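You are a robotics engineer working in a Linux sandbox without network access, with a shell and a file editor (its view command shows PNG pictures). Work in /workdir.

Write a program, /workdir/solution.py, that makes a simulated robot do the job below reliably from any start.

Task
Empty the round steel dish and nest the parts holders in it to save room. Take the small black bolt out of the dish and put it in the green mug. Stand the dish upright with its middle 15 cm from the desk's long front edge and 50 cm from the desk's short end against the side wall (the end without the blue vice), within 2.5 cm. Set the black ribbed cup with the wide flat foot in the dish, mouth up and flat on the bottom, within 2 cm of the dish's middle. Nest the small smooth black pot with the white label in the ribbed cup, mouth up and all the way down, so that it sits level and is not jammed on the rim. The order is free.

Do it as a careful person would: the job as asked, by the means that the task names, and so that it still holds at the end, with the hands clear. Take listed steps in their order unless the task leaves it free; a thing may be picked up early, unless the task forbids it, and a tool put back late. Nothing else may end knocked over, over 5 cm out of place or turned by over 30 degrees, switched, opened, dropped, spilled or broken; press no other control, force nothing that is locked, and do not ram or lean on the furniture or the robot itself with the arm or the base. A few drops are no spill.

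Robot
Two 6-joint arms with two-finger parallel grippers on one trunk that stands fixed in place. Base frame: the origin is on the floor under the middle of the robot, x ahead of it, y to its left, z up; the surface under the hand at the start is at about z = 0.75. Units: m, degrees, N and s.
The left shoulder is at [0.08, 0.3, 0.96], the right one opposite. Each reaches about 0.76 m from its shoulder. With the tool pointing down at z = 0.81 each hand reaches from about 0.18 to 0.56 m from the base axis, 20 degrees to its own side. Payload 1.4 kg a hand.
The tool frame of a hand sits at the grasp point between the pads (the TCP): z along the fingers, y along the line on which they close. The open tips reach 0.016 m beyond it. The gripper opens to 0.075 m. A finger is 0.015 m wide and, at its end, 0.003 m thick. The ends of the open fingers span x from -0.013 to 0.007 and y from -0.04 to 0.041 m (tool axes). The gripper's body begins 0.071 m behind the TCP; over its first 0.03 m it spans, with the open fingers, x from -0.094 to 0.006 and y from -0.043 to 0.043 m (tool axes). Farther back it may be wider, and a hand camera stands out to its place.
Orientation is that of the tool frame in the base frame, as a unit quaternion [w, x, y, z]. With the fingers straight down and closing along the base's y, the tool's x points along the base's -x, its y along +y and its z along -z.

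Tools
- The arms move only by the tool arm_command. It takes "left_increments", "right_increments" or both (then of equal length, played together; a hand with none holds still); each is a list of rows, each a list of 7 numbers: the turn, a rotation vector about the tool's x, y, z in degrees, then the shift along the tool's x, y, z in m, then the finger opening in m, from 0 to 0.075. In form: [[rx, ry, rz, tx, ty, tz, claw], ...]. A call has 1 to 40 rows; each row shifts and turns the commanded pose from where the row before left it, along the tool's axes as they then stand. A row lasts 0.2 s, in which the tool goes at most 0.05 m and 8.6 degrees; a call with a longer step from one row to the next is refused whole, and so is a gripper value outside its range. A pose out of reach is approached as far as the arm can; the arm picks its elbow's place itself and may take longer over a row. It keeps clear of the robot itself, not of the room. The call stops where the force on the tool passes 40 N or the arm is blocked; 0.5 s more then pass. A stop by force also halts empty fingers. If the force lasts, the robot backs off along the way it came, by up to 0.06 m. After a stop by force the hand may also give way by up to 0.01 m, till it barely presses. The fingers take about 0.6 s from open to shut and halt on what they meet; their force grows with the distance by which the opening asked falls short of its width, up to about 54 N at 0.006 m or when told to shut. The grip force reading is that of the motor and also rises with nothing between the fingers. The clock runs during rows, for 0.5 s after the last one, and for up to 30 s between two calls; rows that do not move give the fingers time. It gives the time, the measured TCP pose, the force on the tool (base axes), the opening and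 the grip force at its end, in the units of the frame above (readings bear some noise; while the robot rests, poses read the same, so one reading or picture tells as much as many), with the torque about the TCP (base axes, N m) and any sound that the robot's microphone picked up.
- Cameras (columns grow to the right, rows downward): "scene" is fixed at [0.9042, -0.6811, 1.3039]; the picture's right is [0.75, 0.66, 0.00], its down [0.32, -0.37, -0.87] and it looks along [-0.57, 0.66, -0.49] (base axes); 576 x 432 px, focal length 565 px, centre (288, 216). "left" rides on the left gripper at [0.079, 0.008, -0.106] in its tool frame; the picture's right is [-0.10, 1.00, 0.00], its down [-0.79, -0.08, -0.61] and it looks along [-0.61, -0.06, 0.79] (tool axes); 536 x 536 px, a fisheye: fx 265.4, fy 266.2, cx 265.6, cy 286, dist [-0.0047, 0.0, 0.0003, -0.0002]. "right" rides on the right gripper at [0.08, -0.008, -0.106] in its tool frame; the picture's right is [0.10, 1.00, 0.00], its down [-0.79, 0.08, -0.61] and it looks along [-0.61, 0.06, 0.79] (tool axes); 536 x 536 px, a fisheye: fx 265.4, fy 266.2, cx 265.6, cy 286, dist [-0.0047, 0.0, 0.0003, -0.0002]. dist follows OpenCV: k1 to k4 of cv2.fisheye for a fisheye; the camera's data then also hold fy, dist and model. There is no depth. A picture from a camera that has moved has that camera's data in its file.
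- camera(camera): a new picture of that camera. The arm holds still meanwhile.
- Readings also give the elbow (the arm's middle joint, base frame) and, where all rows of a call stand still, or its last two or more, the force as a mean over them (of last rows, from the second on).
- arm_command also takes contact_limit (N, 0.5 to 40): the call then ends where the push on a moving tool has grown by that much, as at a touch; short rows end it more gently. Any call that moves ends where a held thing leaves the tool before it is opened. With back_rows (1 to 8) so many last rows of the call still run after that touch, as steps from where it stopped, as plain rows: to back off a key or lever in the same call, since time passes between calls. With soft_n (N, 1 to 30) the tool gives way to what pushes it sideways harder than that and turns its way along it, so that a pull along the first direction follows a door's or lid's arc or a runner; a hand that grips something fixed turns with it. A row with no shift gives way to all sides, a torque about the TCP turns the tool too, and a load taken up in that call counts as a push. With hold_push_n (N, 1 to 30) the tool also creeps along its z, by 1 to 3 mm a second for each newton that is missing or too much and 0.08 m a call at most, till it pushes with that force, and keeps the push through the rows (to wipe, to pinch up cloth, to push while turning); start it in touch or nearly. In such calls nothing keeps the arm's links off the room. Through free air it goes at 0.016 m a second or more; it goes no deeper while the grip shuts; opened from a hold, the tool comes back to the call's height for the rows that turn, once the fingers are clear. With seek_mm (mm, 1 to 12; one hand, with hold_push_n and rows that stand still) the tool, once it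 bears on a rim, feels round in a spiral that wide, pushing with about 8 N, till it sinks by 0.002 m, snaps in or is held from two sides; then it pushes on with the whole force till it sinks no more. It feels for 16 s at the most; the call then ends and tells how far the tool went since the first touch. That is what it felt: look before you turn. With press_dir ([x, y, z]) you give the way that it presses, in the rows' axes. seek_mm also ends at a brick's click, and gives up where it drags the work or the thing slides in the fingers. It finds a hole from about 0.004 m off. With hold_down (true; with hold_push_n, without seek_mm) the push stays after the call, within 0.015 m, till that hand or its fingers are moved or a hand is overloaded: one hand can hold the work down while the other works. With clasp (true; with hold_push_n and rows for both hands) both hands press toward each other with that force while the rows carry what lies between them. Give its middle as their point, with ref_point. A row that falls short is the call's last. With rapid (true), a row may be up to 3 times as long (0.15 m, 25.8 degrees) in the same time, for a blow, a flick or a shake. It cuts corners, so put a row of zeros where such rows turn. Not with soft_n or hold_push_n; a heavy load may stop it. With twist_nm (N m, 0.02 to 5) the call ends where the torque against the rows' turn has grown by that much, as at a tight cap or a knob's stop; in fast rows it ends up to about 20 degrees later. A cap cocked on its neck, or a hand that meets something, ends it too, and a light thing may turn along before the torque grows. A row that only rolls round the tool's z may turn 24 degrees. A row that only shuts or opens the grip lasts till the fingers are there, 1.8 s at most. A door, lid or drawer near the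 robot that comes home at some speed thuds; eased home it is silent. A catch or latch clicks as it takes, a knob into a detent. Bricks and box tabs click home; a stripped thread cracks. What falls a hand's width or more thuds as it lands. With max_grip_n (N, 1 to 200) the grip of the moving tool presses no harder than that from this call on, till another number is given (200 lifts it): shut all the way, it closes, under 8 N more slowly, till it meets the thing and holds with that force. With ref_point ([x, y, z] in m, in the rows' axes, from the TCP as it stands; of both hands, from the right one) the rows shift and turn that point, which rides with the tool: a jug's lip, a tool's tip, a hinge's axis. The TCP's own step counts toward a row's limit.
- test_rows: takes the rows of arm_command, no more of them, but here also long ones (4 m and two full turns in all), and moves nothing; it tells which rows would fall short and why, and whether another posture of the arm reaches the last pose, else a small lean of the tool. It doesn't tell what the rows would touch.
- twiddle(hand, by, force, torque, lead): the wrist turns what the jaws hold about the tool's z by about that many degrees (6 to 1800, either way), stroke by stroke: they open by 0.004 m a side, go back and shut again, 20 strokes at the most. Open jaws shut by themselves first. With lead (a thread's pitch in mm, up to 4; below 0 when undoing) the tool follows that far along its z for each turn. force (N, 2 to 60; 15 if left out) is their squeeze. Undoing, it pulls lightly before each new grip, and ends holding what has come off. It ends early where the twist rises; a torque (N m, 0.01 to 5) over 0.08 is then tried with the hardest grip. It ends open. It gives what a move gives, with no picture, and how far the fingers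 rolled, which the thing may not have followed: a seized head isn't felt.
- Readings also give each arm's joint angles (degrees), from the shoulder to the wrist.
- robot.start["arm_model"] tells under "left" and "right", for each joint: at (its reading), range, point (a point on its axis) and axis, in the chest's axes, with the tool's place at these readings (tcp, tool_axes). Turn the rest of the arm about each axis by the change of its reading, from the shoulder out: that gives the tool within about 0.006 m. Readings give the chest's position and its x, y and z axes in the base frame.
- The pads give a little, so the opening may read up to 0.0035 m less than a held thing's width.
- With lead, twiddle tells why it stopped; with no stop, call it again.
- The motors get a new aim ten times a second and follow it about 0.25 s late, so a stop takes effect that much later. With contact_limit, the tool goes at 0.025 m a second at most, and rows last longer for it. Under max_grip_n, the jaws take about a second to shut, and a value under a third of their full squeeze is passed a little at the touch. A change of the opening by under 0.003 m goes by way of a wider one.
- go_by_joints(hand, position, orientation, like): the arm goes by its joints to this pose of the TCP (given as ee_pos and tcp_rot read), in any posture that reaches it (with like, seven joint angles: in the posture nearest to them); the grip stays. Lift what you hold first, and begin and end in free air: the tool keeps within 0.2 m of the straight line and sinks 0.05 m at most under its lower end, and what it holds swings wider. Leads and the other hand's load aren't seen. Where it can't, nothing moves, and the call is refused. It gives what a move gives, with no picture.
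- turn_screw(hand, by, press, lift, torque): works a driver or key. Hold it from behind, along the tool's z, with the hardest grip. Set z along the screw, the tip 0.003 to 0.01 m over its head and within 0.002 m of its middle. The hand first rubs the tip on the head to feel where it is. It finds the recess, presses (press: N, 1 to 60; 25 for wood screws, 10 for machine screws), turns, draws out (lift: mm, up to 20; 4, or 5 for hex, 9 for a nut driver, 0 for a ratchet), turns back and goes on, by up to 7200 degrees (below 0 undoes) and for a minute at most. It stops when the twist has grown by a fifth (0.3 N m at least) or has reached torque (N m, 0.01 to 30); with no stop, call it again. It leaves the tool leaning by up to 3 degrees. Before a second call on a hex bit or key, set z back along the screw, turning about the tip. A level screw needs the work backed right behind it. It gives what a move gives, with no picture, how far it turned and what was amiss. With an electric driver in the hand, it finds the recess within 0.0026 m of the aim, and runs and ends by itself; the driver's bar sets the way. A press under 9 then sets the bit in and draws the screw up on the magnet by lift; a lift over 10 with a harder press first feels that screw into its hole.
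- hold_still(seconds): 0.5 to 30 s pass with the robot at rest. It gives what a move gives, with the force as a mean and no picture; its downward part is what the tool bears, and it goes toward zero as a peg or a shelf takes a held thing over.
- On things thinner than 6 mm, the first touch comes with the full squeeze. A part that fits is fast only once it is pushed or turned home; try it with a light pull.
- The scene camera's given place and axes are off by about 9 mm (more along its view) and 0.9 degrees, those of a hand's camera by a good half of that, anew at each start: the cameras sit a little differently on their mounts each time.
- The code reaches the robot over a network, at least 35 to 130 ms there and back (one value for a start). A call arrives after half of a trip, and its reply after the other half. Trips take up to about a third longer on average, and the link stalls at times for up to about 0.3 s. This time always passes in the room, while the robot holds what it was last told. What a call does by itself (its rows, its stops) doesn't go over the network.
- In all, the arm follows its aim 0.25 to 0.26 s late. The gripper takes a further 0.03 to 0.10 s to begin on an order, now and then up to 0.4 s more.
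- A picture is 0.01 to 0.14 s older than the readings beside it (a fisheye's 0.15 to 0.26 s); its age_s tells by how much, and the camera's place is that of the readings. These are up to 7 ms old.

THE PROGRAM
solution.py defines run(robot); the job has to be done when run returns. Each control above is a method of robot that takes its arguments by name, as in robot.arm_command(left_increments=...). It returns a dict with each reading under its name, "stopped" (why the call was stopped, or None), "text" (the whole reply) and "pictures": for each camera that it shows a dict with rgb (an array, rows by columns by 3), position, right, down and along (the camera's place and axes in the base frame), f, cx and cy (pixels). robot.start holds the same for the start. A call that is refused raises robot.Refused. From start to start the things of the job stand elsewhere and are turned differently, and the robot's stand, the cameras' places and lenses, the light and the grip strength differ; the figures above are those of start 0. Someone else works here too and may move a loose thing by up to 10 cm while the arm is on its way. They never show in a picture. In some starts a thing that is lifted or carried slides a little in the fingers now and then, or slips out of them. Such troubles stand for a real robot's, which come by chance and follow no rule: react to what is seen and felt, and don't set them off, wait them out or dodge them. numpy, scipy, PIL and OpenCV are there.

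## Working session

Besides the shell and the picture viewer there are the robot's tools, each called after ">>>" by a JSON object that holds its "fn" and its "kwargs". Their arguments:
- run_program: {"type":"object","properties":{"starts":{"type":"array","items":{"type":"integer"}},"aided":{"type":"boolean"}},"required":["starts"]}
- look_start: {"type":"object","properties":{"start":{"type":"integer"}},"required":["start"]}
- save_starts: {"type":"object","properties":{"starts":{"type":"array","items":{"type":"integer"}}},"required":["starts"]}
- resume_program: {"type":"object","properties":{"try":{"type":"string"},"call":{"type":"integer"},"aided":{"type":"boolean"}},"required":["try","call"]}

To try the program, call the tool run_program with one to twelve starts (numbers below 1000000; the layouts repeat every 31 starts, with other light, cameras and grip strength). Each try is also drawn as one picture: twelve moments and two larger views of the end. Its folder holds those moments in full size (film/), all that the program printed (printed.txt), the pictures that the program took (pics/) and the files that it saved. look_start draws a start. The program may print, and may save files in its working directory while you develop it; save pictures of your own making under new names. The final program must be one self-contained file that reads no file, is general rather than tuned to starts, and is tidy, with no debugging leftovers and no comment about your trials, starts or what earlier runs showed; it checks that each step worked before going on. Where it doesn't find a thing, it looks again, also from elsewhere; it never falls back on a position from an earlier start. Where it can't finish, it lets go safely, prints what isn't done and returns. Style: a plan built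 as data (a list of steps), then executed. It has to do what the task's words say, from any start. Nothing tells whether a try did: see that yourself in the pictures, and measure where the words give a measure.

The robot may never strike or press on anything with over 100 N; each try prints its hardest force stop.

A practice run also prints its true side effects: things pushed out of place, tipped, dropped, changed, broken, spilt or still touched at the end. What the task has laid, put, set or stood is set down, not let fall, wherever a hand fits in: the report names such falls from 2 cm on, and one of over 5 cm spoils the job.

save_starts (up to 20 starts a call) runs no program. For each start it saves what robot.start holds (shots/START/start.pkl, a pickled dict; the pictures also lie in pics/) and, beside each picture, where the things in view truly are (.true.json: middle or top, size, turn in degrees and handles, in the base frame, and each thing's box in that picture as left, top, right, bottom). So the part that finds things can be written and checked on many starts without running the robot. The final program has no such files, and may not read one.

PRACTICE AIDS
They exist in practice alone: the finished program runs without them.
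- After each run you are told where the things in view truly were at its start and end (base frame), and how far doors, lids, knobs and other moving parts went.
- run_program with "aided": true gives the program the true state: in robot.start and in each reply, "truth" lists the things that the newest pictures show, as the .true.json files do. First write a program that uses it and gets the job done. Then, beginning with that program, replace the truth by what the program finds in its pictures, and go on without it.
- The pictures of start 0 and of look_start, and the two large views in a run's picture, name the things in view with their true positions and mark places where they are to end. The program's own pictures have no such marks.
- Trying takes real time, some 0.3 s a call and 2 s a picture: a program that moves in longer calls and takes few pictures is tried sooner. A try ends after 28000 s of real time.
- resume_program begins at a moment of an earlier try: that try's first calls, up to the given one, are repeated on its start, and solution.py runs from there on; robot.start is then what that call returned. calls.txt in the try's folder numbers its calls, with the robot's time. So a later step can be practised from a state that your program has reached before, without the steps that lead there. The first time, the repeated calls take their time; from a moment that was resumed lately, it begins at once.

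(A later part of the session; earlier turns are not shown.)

```bash
cd /workdir && cat solution.py | sed -n 1,420p
```

```text
"""Put the bolt in the mug, stand the dish on its spot, and nest the ribbed cup and the pot in it.

The hands first survey the desk and calibrate themselves on their own fingertips and on the room's
straight lines. Every grasp and every set-down is then aimed from close by with the hand's camera.

Lengths are in m. A "stance" is a tool orientation (yaw, lean, cant) in degrees: the tool points down,
its camera looks along the yaw, the fingers lean outward by lean, and their closing line tilts by cant.
"""
from collections import Counter, namedtuple
from copy import copy
from itertools import product

import cv2
import numpy as np
from scipy.ndimage import gaussian_filter1d, maximum_filter1d
from scipy.optimize import least_squares
from scipy.signal import fftconvolve, find_peaks
from scipy.spatial.transform import Rotation

DESK = 0.75
FROM_FRONT, FROM_END = 0.15, 0.50
FLOORS = {"mug": 0.007, "dish": 0.013, "cup": 0.003}  # how high a thing's inner floor lies above its foot
DISH_SLANT = 22
UP = np.array([0.0, 0.0, 1.0])

OPEN = 0.075
# The fingers' opening before they take a thing, and its range once they have a good hold of it.
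SPREAD = {"bolt": 0.026, "dish": 0.034, "cup": OPEN, "pot": OPEN}
WIDTHS = {"bolt": (0.001, 0.012), "dish": (0.001, 0.012), "cup": (0.050, 0.062), "pot": (0.044, 0.062)}
BACKLASH = 0.016  # how far the command runs ahead before a hand turns back
SPRING = 540  # the push of a hand, in N for each m that its command runs ahead
TIP = np.array([0.006, 0.0, 0.016])  # the fingers' leading corner, in tool axes
# A finger's cross-sections: tool z, tool x of its far edge, thickness at the near and at the far edge.
FINGER = [(0.016, -0.007, 0.003, 0.003), (-0.012, -0.031, 0.012, 0.006), (-0.040, -0.060, 0.028, 0.012),
          (-0.055, -0.094, 0.036, 0.02), (-0.070, -0.094, 0.036, 0.036)]
SHELF = np.array([[-0.09, -0.425, 0.80], [0.155, 0.425, 0.86]])  # the part of the trunk that bears the arms


class Setback(Exception):
    """A step did not work out this time."""


class Moved(Setback):
    """A thing is not as the hand expected, but has been seen as it is now."""


def turn(vector):
    return Rotation.from_rotvec(vector).as_matrix()


def unit(v):
    return v / np.linalg.norm(v, axis=-1, keepdims=True)


def heading(degrees):
    a = np.radians(degrees)
    return np.stack([np.cos(a), np.sin(a), 0 * a], -1)


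def bearing(v):
    return np.degrees(np.arctan2(v[..., 1], v[..., 0]))


def wrap(degrees):
    return (degrees + 180) % 360 - 180


def apart(a, b):
    return np.linalg.norm((a - b)[..., :2], axis=-1)


def axes_of(stance):
    yaw, lean, cant = np.reshape(stance, (-1, 3)).T
    return Rotation.from_euler("ZXY", np.c_[yaw, cant, 180 - lean], degrees=True).as_matrix().reshape(*np.shape(stance), 3)


def stance_of(axes):
    yaw, cant, pitch = Rotation.from_matrix(axes).as_euler("ZXY", degrees=True)
    return np.array([yaw, wrap(180 - pitch), cant])


def picture_axes(picture):
    return Rotation.from_matrix(np.stack([picture["right"], picture["down"], picture["along"]], 1)).as_matrix()


def box_corners(xs, ys, zs):
    return np.array([[x, y, z] for x in xs for y in ys for z in zs], float)


def finger_sections(opening, side):
    return [np.array([[x, side * (opening / 2 + t), z] for x, t in ((0.007, 0), (0.007, near), (far, thin), (far, 0))])
            for z, far, near, thin in FINGER]


def hand_points(opening):
    """Points all over the hand, its camera and its wrist, from the fingertips' leading corner, in tool axes."""
    parts = [box_corners(np.linspace(-0.094, 0.007, 5), np.linspace(-0.07, 0.07, 6), (-0.06, -0.1)),
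             box_corners((-0.12, -0.06, 0.0), (-0.04, 0, 0.04), (-0.13, -0.2)),
             box_corners((0.03, 0.06, 0.085, 0.102), (-0.027, 0, 0.027), (-0.088, -0.125))]
    for side in (-1, 1):
        sections = finger_sections(opening, side)
        parts += [np.linspace(a, b, 3, endpoint=False).reshape(-1, 3) for a, b in zip(sections, sections[1:])]
    return np.vstack(parts) - TIP


class Arm:
    """One arm. Its poses are those of the fingertips' leading corner, with the wrist's errors taken out."""

    def __init__(self, robot, side):
        self.robot, self.side, self.reading = robot, side, robot.start
        self.opening = OPEN
        self.load = None
        self.sense = 0  # whether it last crept up (1) or down (-1)
        self.wrist_error = np.zeros(3)
        tcp, axes = self.read_pose()
        picture = robot.start["pictures"][side]
        self.camera_place = (picture["position"] - tcp) @ axes
        self.camera_axes = axes.T @ picture_axes(picture)

        model = robot.start["arm_model"][side]
        point, roll_axis = np.array(model["point"]), np.array(model["axis"][6])
        wrist = point[6] + roll_axis * ((point[5] - point[6]) @ roll_axis)
        self.wrist = np.array(model["tool_axes"]) @ (wrist - model["tcp"])
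        self.base = np.array([*point[0, :2], point[1, 2]]) + robot.start["chest position"]
        limbs = np.diff([point[1], point[3], point[4], wrist], axis=0)
        self.links = [apart(point[1], point[0]), *np.linalg.norm(limbs, axis=1)]

    def read_pose(self):
        w, x, y, z = self.reading[self.side + "_tcp_rot"]
        return np.array(self.reading[self.side + "_ee_pos"]), Rotation.from_quat([x, y, z, w]).as_matrix()

    def wrist_axes(self, tcp, axes):
        """The three wrist joints' axes, as rows."""
        pitch = heading(bearing(tcp + axes @ self.wrist - self.base) + 90)
        return np.array([pitch, unit(np.cross(pitch, axes[:, 2])), axes[:, 2]])

    def true_axes(self, tcp, axes, direction=1):
        return turn(direction * self.wrist_error @ self.wrist_axes(tcp, axes)) @ axes

    def pose(self):
        tcp, axes = self.read_pose()
        axes = self.true_axes(tcp, axes)
        return tcp + axes @ TIP, axes

    @property
    def tip(self):
        return self.pose()[0]

    @property
    def stance(self):
        return stance_of(self.pose()[1])

    @property
    def width(self):
        return self.reading[self.side + "_width"]

    @property
    def holds(self):
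        """Whether the fingers are still shut on what they took."""
        return self.load is not None and self.width > WIDTHS[self.load.name][0]

    def load_foot(self):
        tip, axes = self.pose()
        return tip + axes @ self.load.foot

    def load_points(self):
        """Points all over the load, as hand_points gives them."""
        return self.load.foot + self.load.body

    def strain(self, tips, axes):
        """How near these poses take the joints to their ends: 0 is easy, 1 is the most that will do."""
        offset, upper, fore, hand = self.links
        wrist = tips + axes @ (self.wrist - TIP) - self.base
        ahead = heading(bearing(wrist))
        across = np.cross(UP, ahead)
        x, z = axes[..., 0], axes[..., 2]
        down = unit(z - across * (z * across).sum(-1, keepdims=True))
        joint = wrist - hand * down - offset * ahead
        span = np.linalg.norm(joint, axis=-1)
        bend = np.arccos(np.clip((span ** 2 - upper ** 2 - fore ** 2) / (2 * upper * fore), -1, 1))
        shoulder = np.arctan2((joint * ahead).sum(-1), joint[..., 2]) - np.arcsin(fore * np.sin(bend) / span)
        pitch = wrap(np.degrees(np.arctan2((down * ahead).sum(-1), down[..., 2]) - shoulder - bend)) - 14
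        level = np.cross(across, down)
        roll = np.degrees(np.arctan2((np.cross(level, x) * z).sum(-1), (level * x).sum(-1)))
        terms = [(span - (upper + fore - 0.045)) / 0.04, (np.degrees(bend) - 135) / 20, (abs(pitch) - 76) / 10,
                 (abs(roll) - 90) / 22, (abs(bearing(wrist)) - 110) / 25]
        return np.maximum(np.max(terms, 0), 0)

    def command(self, rows, **options):
        """Plays rows of a turn and a shift, till they end or the robot stops."""
        rows = [[float(value) for value in (*row, self.opening)] for row in rows]
        for i in range(0, len(rows), 40):
            self.reading = self.robot.arm_command(**{self.side + "_increments": rows[i:i + 40]}, **options)
            if self.reading["stopped"]:
                break

    def check(self):
        if self.reading["stopped"]:
            raise Setback(f"the {self.side} arm was stopped: {self.reading['stopped']}")
        if self.load and not self.holds:
            raise Setback(f"the {self.load.name} has slipped out of the fingers")

    def go(self, path, step=0.04, sense=0):
        """Goes through (tip, stance) waypoints."""
        tcp, axes = self.read_pose()
        rows = []
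        for tip, stance in path:
            goal_axes = axes_of(stance)
            goal = tip - goal_axes @ TIP
            spin = Rotation.from_matrix(axes.T @ self.true_axes(goal, goal_axes, -1)).as_rotvec()
            count = int(max(np.linalg.norm(goal - tcp) / step, np.degrees(np.linalg.norm(spin)) / 8)) + 1
            for _ in range(count):
                rows.append([*np.degrees(spin) / count, *(goal - tcp) @ axes / count])
                axes = axes @ turn(spin / count)
            tcp = goal
        self.sense = sense
        self.command(rows)
        self.check()

    def rock(self, degrees, times):
        """Rocks the load on its foot, toward each finger in turn."""
        swing = heading(self.stance[0]) @ self.pose()[1] * degrees / 2
        rows = [[*sign * swing, 0, 0, 0] for sign in (1, 1, -1, -1, -1, -1, 1, 1) * times]
        self.command(rows, ref_point=(self.load.foot + TIP).tolist())
        self.check()

    def wait(self, seconds):
        self.reading = self.robot.hold_still(seconds=seconds)

    def settle(self, tip, stance, within=0.005):
        """Goes straight to a pose and takes up what the soft joints leave short."""
        for _ in range(3):
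            if np.linalg.norm(self.tip - tip) > within:
                self.go([(tip, stance)], 0.02)

    def creep(self, tip, stance, step=0.01, way=UP, press=0.016, ease=1.0):
        """Goes up or down a line to a pose in short steps, each of which steers back onto the line.

        False if the hand comes to bear on something first. That shows in its command running ahead of it
        by more than `press`, or in the force that goes with that; the hand then takes back the share `ease` of its push.
        """
        sign = np.sign(tip[2] - self.tip[2])
        lag, slack = np.zeros(6), 0 if sign == self.sense else BACKLASH
        while (left := sign * (tip[2] - self.tip[2])) > 0.001:
            asked = min(step, left + 0.001)
            goal = tip - sign * (left - asked) * way
            self.go([(goal, stance)], sense=sign)
            lag += np.r_[goal - self.tip, wrap(stance - self.stance)]
            if sign * (goal[2] - self.tip[2]) < 0.3 * asked:
                lag, slack = np.zeros(6), 0
            lead, push = sign * lag[2] - slack, -sign * self.reading[self.side + "_wrist_force"][2] / SPRING
            if max(lead, push) > press:
                if "out of reach" not in self.reading["text"]:
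                    back = [*0.6 * lag[:2], sign * ease * max(lead - 0.003, push - 0.005)]
                    self.go([(self.tip - back, self.stance - lag[3:])], sense=sign)
                return False
        return True

    def touch_down(self, tip, stance, ease=1.0):
        """Goes down until it bears on something, which is expected at this pose; False if it has met nothing."""
        near = tip + UP * min(0.014, self.tip[2] - tip[2])
        return not (self.creep(near, stance) and self.creep(tip - UP * 0.015, stance, 0.005, press=0.011, ease=ease))

    def grip(self, opening, rows=2):
        self.opening = opening
        self.command(np.zeros((rows, 6)))

    def snap(self):
        """A picture with the readings that belong to it, once the arm has stopped swinging."""
        self.wait(0.7)
        picture = self.robot.camera(camera=self.side)["pictures"][self.side]
        return Shot(self, picture, *self.read_pose(), self.width)


Shot = namedtuple("Shot", "arm picture tcp axes opening")
# A held thing: its foot from the fingertips and points on it from its foot (both in tool axes), and what lies in it.
Load = namedtuple("Load", "name foot body contents stance")


GREY, SHADE, GREEN, WARMTH = range(4)
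# A circular edge of a round thing: which part of it shows, in which layer of the picture,
# and whether that layer rises outward (1), falls (-1) or may do either (0).
Ring = namedtuple("Ring", "radius z shows layer sign")
# A round thing: the least slope that counts as one of its edges, and the least quality of a true fit.
Shape = namedtuple("Shape", "radius height contrast quality rings")
CUP_OUTLINE = [Ring(0.0291, 0.024, "outline", SHADE, 1), Ring(0.0353, 0.0037, "outline", SHADE, 1)]
SHAPES = {
    "mug": Shape(0.040, 0.095, 3, 0.45, [Ring(0.0375, 0.095, "whole", GREY, 0), Ring(0.0378, 0.094, "near", GREEN, 1),
                                         Ring(0.0375, 0.0076, "near", GREEN, -1)]),
    "dish": Shape(0.075, 0.042, 3, 0.5, [Ring(0.074, 0.042, "whole", GREY, 0), Ring(0.062, 0.014, "inside", GREY, 0)]),
    "cup": Shape(0.036, 0.024, 5, 0.55, [*CUP_OUTLINE, Ring(0.0274, 0.024, "lip", SHADE, 1)]),
    "pot": Shape(0.028, 0.035, 5, 0.55, [Ring(0.0279, 0.035, "outline", SHADE, 1), Ring(0.0272, 0.035, "lip", SHADE, 1),
                                         Ring(0.0247, 0.0055, "near", SHADE, 1)]),
}
# The pot standing level in the cup, with its foot at each of these heights above the cup's.
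SEATS = {f"nest {mm}": mm / 1000 for mm in range(1, 13)}
NESTS = ("nest 4", "nest 9")  # on the cup's floor, and bound just above it
for key, seat in SEATS.items():
    mouth = [ring._replace(z=ring.z + seat) for ring in SHAPES["pot"].rings[:2]]
    SHAPES[key] = Shape(0.036, mouth[0].z, 5, 0.5, mouth + CUP_OUTLINE)
BLEED = 0.9  # by how many pixels a black thing's edges seem drawn in, in the SHADE layer
ROUND = ("mug", "dish", "cup", "pot")
# A thing drawn onto a picture: how well its edges show, how well those of its weakest circle do,
# and what share and what length of them is in view.
Fit = namedtuple("Fit", "name foot quality weakest seen length")


def merit(fit):
    return (fit.quality + fit.weakest / 2 - 0.4) * fit.length * (fit.seen > 0.4)


def sample(image, uv):
    flat = uv.astype(np.float32).reshape(uv.shape[0], -1, 2)
    out = cv2.remap(image, flat[..., 0], flat[..., 1], cv2.INTER_LINEAR)
    return out.reshape(uv.shape[:-1] + image.shape[2:])


def fisheye(picture, rays):
    """The pixels of rays that are given in the camera's axes."""
    r = np.hypot(rays[..., 0], rays[..., 1]) + 1e-12
    angle = np.arctan2(r, rays[..., 2])
    scale = angle * np.polyval([*picture["dist"][::-1], 1], angle * angle) / r
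    return np.stack([picture["cx"] + picture["f"] * scale * rays[..., 0],
                     picture["cy"] + picture["fy"] * scale * rays[..., 1]], -1)


def circle(radius, z=0.0, count=24):
    return radius * heading(np.arange(count) * 360 / count) + UP * z


def hull_of(name):
    """Points all round a thing, from its foot."""
    if name not in SHAPES:
        return circle(radius_of(name))
    shape = SHAPES[name]
    return np.vstack([circle(0.8 * shape.radius), *(circle(ring.radius + 0.001, ring.z) for ring in shape.rings)])


def radius_of(name):
    return SHAPES[name].radius if name in SHAPES else 0.014


def square(reach, cell):
    line = np.arange(-round(reach / cell), round(reach / cell) + 1) * cell
    x, y = np.meshgrid(line, line)
    return np.stack([x, y, 0 * x], -1)


class View:
    """A hand camera's picture, placed in the room, with the hand itself masked."""

    def __init__(self, shot):
        self.shot, arm = shot, shot.arm
        self.tool = arm.true_axes(shot.tcp, shot.axes)
        self.place, self.axes = shot.tcp + self.tool @ arm.camera_place, self.tool @ arm.camera_axes
        self.rgb = shot.picture["rgb"].astype(np.float32)
        self.grey = cv2.GaussianBlur(self.rgb.mean(2), (0, 0), 0.6)
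        red, green, blue = np.moveaxis(cv2.GaussianBlur(self.rgb, (0, 0), 0.8), 2, 0)
        greenness = np.clip(150 * (green - np.maximum(red, blue)) / (green + 15), 0, 40)
        self.layers = np.dstack([self.grey, 40 * np.log(self.grey + 10), greenness, 100 * (red - blue) / (red + blue + 15)])
        v, u = np.indices(self.grey.shape)
        lit = np.hypot(u - shot.picture["cx"], v - shot.picture["cy"]) < 1.06 * shot.picture["f"]
        self.mask = np.pad(lit[5:-5, 5:-5], 5).astype(np.float32)
        parts = [box_corners((0.007, -0.094), (-0.05, 0.05), (-0.056, -0.095)),
                 box_corners((-0.012, -0.075), (-0.033, 0.033), (-0.09, -0.2))]
        for side in (-1, 1):
            sections = finger_sections(shot.opening, side)
            parts += [np.vstack(pair) for pair in zip(sections, sections[1:])]
        for part in parts:
            self.hide(shot.tcp + ((part[:, None] + part) / 2).reshape(-1, 3) @ self.tool.T)

    def project(self, points):
        return fisheye(self.shot.picture, (points - self.place) @ self.axes)

    def hide(self, points):
        outline = cv2.convexHull(self.project(points).round().astype(np.int32))
        cv2.fillConvexPoly(self.mask, outline, 0)
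        cv2.polylines(self.mask, [outline], True, 0, 5)

    def hide_round(self, name, foot):
        shape = SHAPES[name]
        self.hide(foot + np.vstack([circle(shape.radius + 0.002, z) for z in (0, shape.height)]))

    def ring_peaks(self, name, around, reach, count=6):
        """The places near a point where the picture best shows a thing's circles."""
        shape, cell = SHAPES[name], 0.002
        grid = around + square(reach + shape.radius, cell)
        votes = 0
        for ring in shape.rings:
            uv = self.project(grid + UP * ring.z)
            dy, dx = np.gradient(cv2.GaussianBlur(sample(self.layers, uv)[..., ring.layer], (0, 0), 1.0))
            slope = (dx + 1j * dy) / np.sqrt(dx ** 2 + dy ** 2 + shape.contrast ** 2 / 4) * (sample(self.mask, uv) > 0.99)
            offset = square(ring.radius + 0.005, cell) @ [-1, -1j, 0]
            band = np.exp(-0.5 * ((abs(offset) - ring.radius) / 0.002) ** 2)
            power = 1 if ring.sign else 2
            kernel = (ring.sign or 1) * band / band.sum() * np.exp(-1j * power * np.angle(offset))
            votes = votes + fftconvolve(slope ** power, kernel, "same").real
        votes[apart(grid, around) > reach] = 0
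        peaks = (votes == cv2.dilate(votes, np.ones((5, 5) if self.close_to(name) else (15, 15)))) & (votes > 0.2)
        return grid[peaks][np.argsort(-votes[peaks])[:count]]

    def ring_points(self, rings, foot, axes):
        """The points of a thing's circles that should show.

        Returns their offsets, pixels, outward normals and kinds (circle, layer, sign), and the share that is not masked.
        """
        eye = (self.place - foot) @ axes

        def radius_at(points, z):
            return apart(eye + (points - eye) * (z - eye[2]) / (points[:, 2:] - eye[2]), 0)

        rows, discs = [], [(ring.radius - 1e-4, ring.z) for ring in rings]
        discs += [(min(discs)[0], z) for z in np.linspace(0.004, rings[0].z, 6)]
        for number, ring in enumerate(rings):
            p = circle(ring.radius, ring.z, 72)
            if ring.shows == "outline":
                p = p[np.all([radius_at(p, z) > radius for radius, z in discs], 0)]
            elif ring.shows == "inside":
                p = p[radius_at(p, rings[0].z) < rings[0].radius - 0.003]
            elif ring.shows in ("near", "lip"):
```

View /workdir/runs/040_start79/film.png

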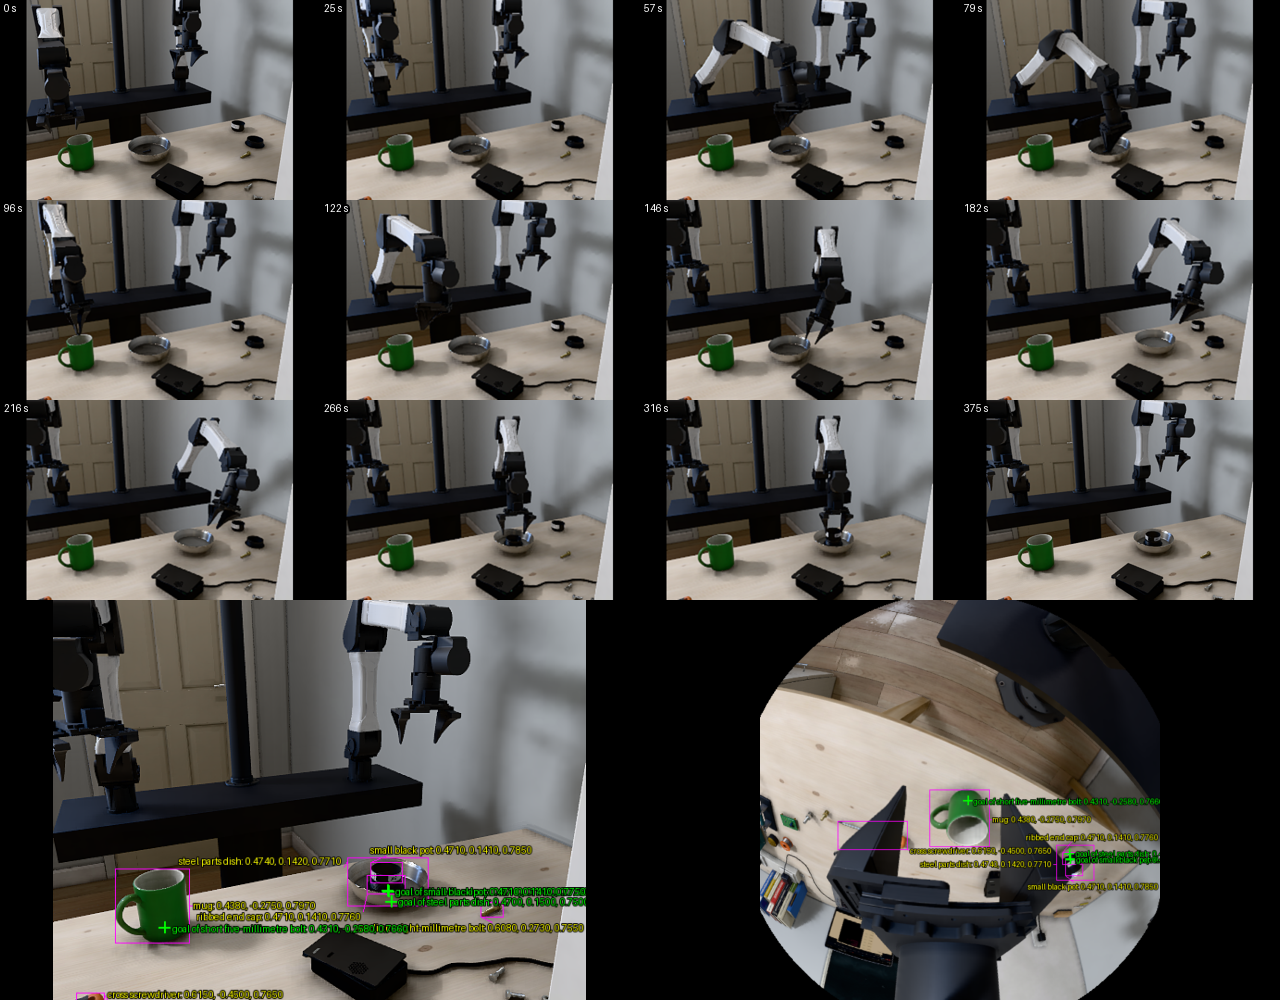

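```bash
cd /workdir && cat solution.py | sed -n 420,800p
```

```text
            elif ring.shows in ("near", "lip"):
                p = p[(p[:, :2] * unit((eye - p)[:, :2])).sum(1) > 0.2 * ring.radius]
            rows += [[*point, number, ring.layer, ring.sign] for point in p]
        points, kinds = np.hsplit(np.array(rows), [3])
        uv = self.project(foot + points @ axes.T)
        along = unit(self.project(foot + (points + 0.01 * np.cross(UP, points)) @ axes.T) - uv)
        free = sample(self.mask, uv) > 0.99
        return points[free] @ axes.T, uv[free], along[free, ::-1] * [-1, 1], kinds[free].astype(int), free.mean()

    def fit_round(self, name, foot, axes=np.eye(3), height_doubt=0.008):
        """Draws a thing's circles onto the picture's edges, starting from a guess of its foot."""
        shape, guess = SHAPES[name], foot
        for reach in (7, 5, 3, 2, 2):
            points, uv, normal, kinds, seen = self.ring_points(shape.rings, foot, axes)
            if len(points) < 12:
                return Fit(name, foot, 0.0, 0.0, 0.0, 0.0)
            expected = uv - normal * BLEED * (kinds[:, 1:2] == SHADE)
            shift, strength = edges_near(self.layers, expected, normal, *kinds.T[1:], reach)
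            weight = strength ** 2 / (strength ** 2 + shape.contrast ** 2)
            nudged = self.project(foot + points + 1e-4 * np.eye(3)[:, None])
            jacobian = ((nudged - uv) * normal).sum(2).T / 1e-4
            prior, step = np.diag([100, 100, height_doubt ** -2]), np.zeros(3)
            for scale in (reach, reach / 2, reach / 3, reach / 3):
                weighted = jacobian.T * weight / (1 + ((shift - jacobian @ step) / scale) ** 2) ** 2 / 8
                step = np.linalg.solve(weighted @ jacobian + prior, weighted @ shift + prior @ (guess - foot))
            foot = foot + step
        slack = 0.5 + 0.1 / np.linalg.norm(foot - self.place)
        backing = weight * np.exp(-0.5 * ((shift - jacobian @ step) / slack) ** 2)
        circles = [backing[kinds[:, 0] == number] for number, ring in enumerate(shape.rings) if ring.shows != "lip"]
        weakest = min((part.mean() for part in circles if len(part) > 15), default=0)
        return Fit(name, foot, backing.mean(), weakest, seen, apart(points, 0).sum() * 2 * np.pi / 72)

    def fit_askew(self, name, foot):
        """The foot under a thing's top if the picture shows the thing near this place and clearly tilted; or None."""
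        rise, level, tilted = UP * SHAPES[name].height, [], []
        for swing in square(20, 5).reshape(-1, 3):
            axes = turn(np.radians(swing))
            fit = self.fit_round(name, foot + rise - axes @ rise, axes)
            (level if np.linalg.norm(swing) < 6 else tilted).append(fit._replace(foot=fit.foot + axes @ rise - rise))
        level, tilted = (max(fits, key=lambda fit: fit.quality) for fits in (level, tilted))
        clear = tilted.seen > 0.6 and tilted.quality > max(level.quality + 0.09, SHAPES[name].quality)
        return tilted.foot if clear else None

    def shows_seated(self, foot):
        """Whether the pot, with its foot near this point, is right down on the cup's floor."""
        rise = UP * SHAPES["pot"].height
        top = self.best_fit("pot", foot + rise, foot[2]).foot + rise
        tops = [self.slide(top, top[2] + dz) for dz in (-0.004, 0, 0.004)]
        quality = [max(self.fit_round(name, top - UP * SHAPES[name].height).quality for top in tops) for name in SEATS]
        return max(quality) > 0.5 and list(SEATS.values())[gaussian_filter1d(quality, 1).argmax()] < 0.0055

    def slide(self, point, z):
        """The point at another height that shows at the same pixel."""
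        return self.place + (point - self.place) * (z - self.place[2]) / (point[2] - self.place[2])

    def best_fit(self, name, top, support):
        """The best fit of a thing whose top shows where this point does."""
        height = SHAPES[name].height
        errors = (-0.012, -0.006, 0, 0.006, 0.012) if self.close_to(name) else (-0.006, 0, 0.006)
        return max((self.fit_round(name, self.slide(top, support + height + dz) - UP * height) for dz in errors), key=merit)

    def close_to(self, name):
        """Whether the camera is so low over a thing that the arm's own error in height matters."""
        return self.place[2] < DESK + SHAPES[name].height + 0.22

    def find_round(self, name, around, reach, support, rivals=()):
        """The true fits near a point of a thing, and of its rivals in the same places.

        support gives the height that a thing would stand at.
        """
        shape, guesses, fits = SHAPES[name], [around], []
        for dz in (0, -0.01, 0.01) if self.close_to(name) else (0,):
            peaks = self.ring_peaks(name, around + UP * (support(name, around) + dz - around[2]), reach)
            guesses += [self.slide(peak, support(name, peak) + dz) for peak in peaks]
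        for fit in sorted((self.fit_round(name, guess) for guess in guesses), key=merit, reverse=True)[:8]:
            new = all(apart(fit.foot, other.foot) > 0.004 for other in fits)
            if new and fit.quality > 0.6 * shape.quality and fit.seen > 0.4:
                top = fit.foot + UP * shape.height
                fits += [fit, *(self.best_fit(other, top, support(other, fit.foot)) for other in {name, *rivals})]
        return [fit for fit in fits if self.is_true(fit)]

    def is_true(self, fit):
        if fit.quality < SHAPES[fit.name].quality or fit.seen < 0.45:
            return False
        return self.shows_green(fit.foot) if fit.name == "mug" else fit.name in ("dish", "pot") or fit.weakest > 0.28

    def overlap(self, one, other):
        """Whether two fits are drawn onto the same part of the picture."""
        a, b = (fit.foot + UP * SHAPES[fit.name].height for fit in (one, other))
        return apart(self.slide(a, b[2]), b) < 0.035

    def shows_green(self, foot):
        """Whether the wall that a mug at this place turns to the camera is green."""
        side = bearing(self.place - foot) + np.arange(-40, 41, 10)
        uv = self.project(foot + 0.039 * heading(side) + np.array([0.03, 0.05, 0.07])[:, None, None] * UP)
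        return np.mean((sample(self.layers[..., GREEN], uv) > 5) & (sample(self.mask, uv) > 0.99)) > 0.3

    def handle_votes(self, foot):
        """For every 10 degrees round the mug: how much speaks for its handle being there."""
        body = np.zeros_like(self.mask)
        hull = self.project(foot + np.vstack([circle(0.042), circle(0.042, SHAPES["mug"].height)]))
        cv2.fillConvexPoly(body, cv2.convexHull(hull.astype(np.int32)), 1)
        uv = self.project(foot + np.array([circle(r, z, 36) for r, z in ((0.06, 0.077), (0.071, 0.058), (0.062, 0.035))]))
        green = sample(cv2.dilate(self.layers[..., GREEN], np.ones((3, 3))), uv) > 8
        return (np.where(green, 1, -1) * sample(self.mask * (1 - body), uv)).sum(0)

    def find_bolt(self, around, reach):
        """The darkest bolt-sized bar near a point, at that point's height: how much darker it is, its middle and its yaw."""
        cell = 0.0008
        grid, patch = around + square(reach + 0.02, cell), square(0.02, cell)
        uv = self.project(grid)
        shade = sample(self.layers[..., SHADE], uv)
        hidden = cv2.dilate((sample(self.mask, uv) < 0.99).astype(np.uint8), np.ones((15, 15))) > 0
        bars = []
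        for yaw in range(0, 180, 6):
            along, across = patch @ heading(yaw), patch @ heading(yaw + 90)

            def mean(x, y, half_length, half_width):
                box = (abs(along - x) < half_length) & (abs(across - y) < half_width)
                return cv2.filter2D(shade, -1, box / box.sum())

            bar = mean(0, 0, 0.012, 0.0012)
            sides = [mean(0, y, 0.009, 0.0012) for y in (-0.0062, 0.0062)]
            ends = [mean(x, 0, 0.0015, 0.002) for x in (-0.0175, 0.0175)]
            contrast = np.where(hidden | (apart(grid, around) > reach), 0, np.min(sides + ends, 0) - bar)
            best = np.unravel_index(contrast.argmax(), contrast.shape)
            bars.append((contrast[best], grid[best], yaw))
        return max(bars, key=lambda bar: bar[0])


def edges_near(layers, uv, normal, layer, signs, reach):
    """How far along each normal the strongest near edge lies, in pixels, and how strong it is."""
    steps = np.arange(-reach - 1, reach + 1.01, 0.5)
    line = sample(layers, uv[:, None] + steps[:, None] * normal[:, None])[np.arange(len(uv)), :, layer]
    slope, steps = line[:, 2:] - line[:, :-2], steps[1:-1]
    slope = np.where(signs[:, None] == 0, abs(slope), signs[:, None] * slope)
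    best = (slope * np.exp(-0.5 * (steps / reach) ** 2))[:, 1:-1].argmax(1) + 1
    before, peak, after = (slope[np.arange(len(best)), best + d] for d in (-1, 0, 1))
    fraction = np.clip((before - after) / np.minimum(before - 2 * peak + after, -1e-6), -2, 2) / 4
    return steps[best] + fraction, np.maximum(peak, 0)


def calibrate_mount(arm, shots):
    """Puts the hand's camera where it must sit for the open fingertips to show as they do."""
    picture = shots[0].picture
    brightest = np.max([shot.picture["rgb"].mean(2) for shot in shots], 0).astype(np.float32)
    corners = TIP + np.array([[0, -0.0385, 0], [0, 0.0385, 0]])

    def pixels(place):
        return fisheye(picture, (corners - place) @ arm.camera_axes)

    found = []
    for (u, v), inward in zip(pixels(arm.camera_place).astype(int), (0.25, -0.25)):
        patch = cv2.resize(brightest[v - 45:v + 50, u - 45:u + 45], None, fx=4, fy=4, interpolation=cv2.INTER_CUBIC)
        dark = patch < np.sqrt(np.prod(np.percentile(patch, [5, 55]) + 10)) - 10
        _, labels = cv2.connectedComponents(dark.astype(np.uint8))
        y, x = np.nonzero(labels == np.bincount(labels[-1], labels[-1] > 0).argmax())
        point = inward * x - y > np.max(inward * x - y) - 2
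        found.append(np.array([x[point].mean(), y[point].mean()]) / 4 + [u - 45.375, v - 45.375])
    fit = least_squares(lambda place: (pixels(place) - found).ravel(), arm.camera_place)
    if abs(fit.fun).max() < 3 and np.linalg.norm(fit.x - arm.camera_place) < 0.025:
        arm.camera_place = fit.x


def straight_lines(view):
    """For each straight edge in a picture: the normal of its plane of sight (camera axes), and its doubt."""
    half, focal = 550, 280
    rays = square(half, 1) + UP * focal
    flat = sample(255 * (view.rgb.mean(2) / 255) ** 0.7, fisheye(view.shot.picture, rays)).astype(np.uint8)
    ends = cv2.createLineSegmentDetector(cv2.LSD_REFINE_STD, 0.7, 0.6, 1.0).detect(flat)[0].reshape(-1, 2, 2)
    ends = unit(np.dstack([ends - half, np.full(ends.shape[:2], focal)]))
    normals = np.cross(ends[:, 0], ends[:, 1])
    lengths = np.linalg.norm(normals, axis=1)
    free = sample(cv2.erode(view.mask, np.ones((11, 11))), fisheye(view.shot.picture, ends.sum(1))) > 0.99
    keep = free & (lengths > 0.05)
    return unit(normals[keep]), 0.0012 / lengths[keep] + 0.006


def calibrate_wrist(arm, shots):
    """Sets the wrist's tilt errors so that the room's edges run level or upright.

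    Returns the room's turn as this hand sees it, in degrees mod 90.
    """
    lines = [straight_lines(View(shot)) for shot in shots]
    doubt = np.concatenate([d for _, d in lines])

    def misses(x):
        arm.wrist_error = np.array([x[0], x[1], 0])
        normals = np.vstack([n @ (arm.true_axes(s.tcp, s.axes) @ arm.camera_axes).T for s, (n, _) in zip(shots, lines)])
        return abs(normals @ turn(UP * x[2])).min(1) / doubt

    guesses = box_corners((-0.04, 0, 0.04), (-0.04, 0, 0.04), np.radians(np.arange(0, 90, 2)))
    x = min(guesses, key=lambda x: np.log1p(misses(x) ** 2 / 4).sum())
    for scale in (2, 1, 0.6):
        x = least_squares(misses, x, loss="cauchy", f_scale=scale).x
    arm.wrist_error = np.array([x[0], x[1], 0])
    return np.degrees(x[2])


def common_turn(sightings):
    """The turn of all cameras about the upright, in degrees, by which they best agree on where things are."""
    pull, hold = 0.0, 0.03 ** -2
    for pairs in sightings:
        eyes = np.array([view.place for view, _ in pairs])
        rays = np.array([foot for _, foot in pairs]) - eyes
        weights = 1 / (0.004 ** 2 + 0.02 ** 2 * apart(rays, 0) ** 2)
        feet, swing = eyes + rays, np.cross(UP, rays)
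        feet, swing = (v - np.average(v, 0, weights) for v in (feet, swing))
        pull -= weights @ (feet * swing).sum(1)
        hold += weights @ (swing * swing).sum(1)
    return np.degrees(pull / hold)


def rise_across(view, layer, points):
    """The rise of a layer from row to row of these points, as a median over the columns in view."""
    uv = view.project(points)
    values = sample(np.log(view.grey + 5) if layer == GREY else view.layers[..., layer], uv)
    free = sample(view.mask, uv) > 0.99
    values = gaussian_filter1d(values, 1.5, axis=0)
    rise = np.ma.masked_array(np.roll(values, -5, 0) - np.roll(values, 5, 0), ~(np.roll(free, -9, 0) & np.roll(free, 9, 0)))
    rise[:9] = rise[-9:] = np.ma.masked
    return np.where(rise.count(1) > 0.3 * points.shape[1], np.ma.median(rise, 1).filled(0), 0)


def trust(view, point):
    """How much a picture's word on a point counts."""
    return np.linalg.norm(point - view.place) ** -4


def consensus(estimates, what):
    """The weighted mean of those (value, weight) pairs that lie near the best-backed value."""
    if not estimates:
        raise Setback(f"{what} was not seen")
    values, weights = np.array([v for v, _ in estimates]), np.array([w for _, w in estimates])
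    near = np.linalg.norm((values[:, None] - values).reshape(len(values), len(values), -1), axis=2) < 0.025
    backers = near[(near @ np.sqrt(weights)).argmax()]
    return np.average(values[backers], 0, weights[backers])


def front_edge(views, inward, along, feet):
    """How far inward the desk's front edge lies: the last brightening line before the things."""
    depths = (feet @ inward).min() + np.arange(-0.3, -0.01, 0.001)
    stretch = np.median(feet @ along) + np.arange(-0.15, 0.15, 0.003)
    points = depths[:, None, None] * inward + stretch[:, None] * along + UP * DESK
    estimates = []
    for view in views:
        rise = rise_across(view, GREY, points)
        peaks, _ = find_peaks(rise, height=max(0.1, 0.3 * rise.max()))
        if len(peaks):
            estimates.append((depths[peaks[-1]], trust(view, points[peaks[-1]].mean(0))))
    return consensus(estimates, "the desk's front edge")


def wall_ends(views, inward, along, feet, front):
    """Each picture's word on how far along the desk ends: just before that, the wood gives way to the side wall's grey."""
    places = (feet @ along).max() + np.arange(0.01, 0.6, 0.001)
    points = places[:, None, None] * along + (front + np.arange(0.015, 0.25, 0.002))[:, None] * inward + UP * DESK
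    estimates = []
    for view in views:
        fall = -rise_across(view, WARMTH, points)
        if fall.max() > 3:
            estimates.append((places[fall.argmax()] + 0.004, trust(view, points[fall.argmax()].mean(0))))
    return estimates


# What each thing may lie in, the innermost first.
HOLDERS = {"mug": (), "dish": (), "cup": ("dish",), "pot": ("cup", "dish"), "bolt": ("mug", "dish"),
           **dict.fromkeys(NESTS, ("dish",))}


class Bench:
    """What is known of the desk and of the things on it. A thing's place is the middle of its foot."""

    def __init__(self):
        self.things = {}
        self.handle_votes = np.zeros(36)
        self.bolt_yaw = 0.0
        self.mishaps = []  # the arms, fingertip places and stances with which something went wrong
        self.inward, self.along = np.eye(3)[:2]
        self.front = self.end = np.inf
        self.ends = []  # where the pictures show the desk's end, and how much each counts
        self.surveyed_dish = None

    @property
    def spot(self):
        """Where the dish is to stand."""
        return (self.front + FROM_FRONT) * self.inward + (self.end - FROM_END) * self.along + UP * DESK

    def read_survey(self, shots):
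        """Calibrates the hands on these pictures, then finds the things and the desk's edges in them."""
        turns = {}
        for arm in dict.fromkeys(shot.arm for shot in shots):
            own = [shot for shot in shots if shot.arm is arm]
            calibrate_mount(arm, own)
            turns[arm] = calibrate_wrist(arm, own)

        def views_for(room_turn):
            for arm, seen in turns.items():
                arm.wrist_error[2] = np.radians(wrap(4 * (seen - room_turn)) / 4)
            return [View(shot) for shot in shots]

        def place_of(name):
            return consensus([(foot, trust(views[i], foot)) for i, foot in sightings[name]], f"the {name}")

        self.things = {}
        room_turn = bearing(heading(4 * np.array(list(turns.values()))).sum(0)) / 4
        views = views_for(room_turn)
        sightings = {name: [] for name in ROUND}
        for i, view in enumerate(views):
            for name, foot in self.sightings(view, ROUND, anywhere=True).items():
                sightings[name].append((i, foot))
        sightings = {name: [(i, foot) for i, foot in found if apart(foot, place_of(name)) < 0.05] if found else []
                     for name, found in sightings.items()}
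        room_turn += common_turn([[(views[i], foot) for i, foot in found] for found in sightings.values() if found])
        rough, views = views, views_for(room_turn)
        sightings = {name: [(i, views[i].place + views[i].axes @ rough[i].axes.T @ (foot - rough[i].place))
                            for i, foot in found] for name, found in sightings.items()}
        self.things = {name: place_of(name) for name in ROUND}
        self.handle_votes = sum(views[i].handle_votes(foot) for i, foot in sightings["mug"])

        # All things lie ahead of the robot, and seen from the front the side wall is at the desk's left end.
        feet = np.array(list(self.things.values()))
        self.inward = max(heading(room_turn + 90 * np.arange(4)), key=lambda way: (feet @ way).min())
        self.along = np.cross(UP, self.inward)
        self.front = front_edge(views, self.inward, self.along, feet)
        self.surveyed_dish = self.things["dish"]
        self.read_end(views, 2)

    def read_end(self, views, backers):
        """Notes where the desk ends if, with these pictures, so many that are taken from near enough agree on it."""
        for view, name in product(views, ROUND):
            view.hide_round(name, self.things[name])
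        self.ends += wall_ends(views, self.inward, self.along, np.array(list(self.things.values())), self.front)
        if self.ends:
            end = consensus(self.ends, "the desk's end")
            if sum(abs(place - end) < 0.012 and weight > 0.7 ** -4 for place, weight in self.ends) >= backers:
                self.end = end

    def likely_end(self):
        """A point on the desk's front strip, well past the last thing."""
        last = max(foot @ self.along for foot in self.things.values())
        return (self.front + 0.13) * self.inward + (last + 0.25) * self.along

    def meet_halfway(self):
        """The hand that takes the dish finds it a little off from where the survey put it.

        About half of that is the arm's own error, so the desk's edges are shifted by as much. Returns the shift.
        """
        shift = np.zeros(3)
        if self.surveyed_dish is not None and self.within(self.surveyed_dish, "dish", 0.022):
            shift = (self.things["dish"] - self.surveyed_dish) * [0.5, 0.5, 0]
        self.front, self.end, self.surveyed_dish = self.front + shift @ self.inward, self.end + shift @ self.along, None
        return shift

    def sightings(self, view, names, anywhere=False):
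        """The places of those of these things that a picture shows, as a rule near where they were."""
        black = [name for name in names if name in ("cup", "pot")]
        black += NESTS if len(black) == 2 else []
        fits, taken, feet = [], [], {}
        for name in names:
            around, reach = (view.place + UP * (DESK - view.place[2]), 0.48) if anywhere else (self.things[name], 0.13)
            fits += view.find_round(name, around, reach, self.support, black if name in black else ())
        for fit in sorted(fits, key=merit, reverse=True):
            parts = {"cup": fit.foot, "pot": fit.foot + UP * SEATS[fit.name]} if fit.name in NESTS else {fit.name: fit.foot}
            # It takes a clearer sight to believe a thing in a new place.
            known = all(self.within(fit.foot, name, 0.03) for name in parts)
            slope, share = (0.35, 0.45) if known else (0.5, 0.65 if fit.name in black else 0.55)
            above = view.place[2] - fit.foot[2] - SHAPES[fit.name].height
            if above < slope * apart(view.place, fit.foot) or fit.seen < share:
                continue
            if not parts.keys() & feet and not (fit.name in black and any(view.overlap(fit, other) for other in taken)):
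                feet.update(parts)
                taken += [fit] if fit.name in black else []
        return feet

    def find_bolt(self, view, near):
        """Notes where the bolt is if a picture shows it in what holds this point, or else on the desk round it."""
        holder = self.holder_at("bolt", near)
        for name in ROUND:
            if name != holder:
                view.hide_round(name, self.things[name])
```

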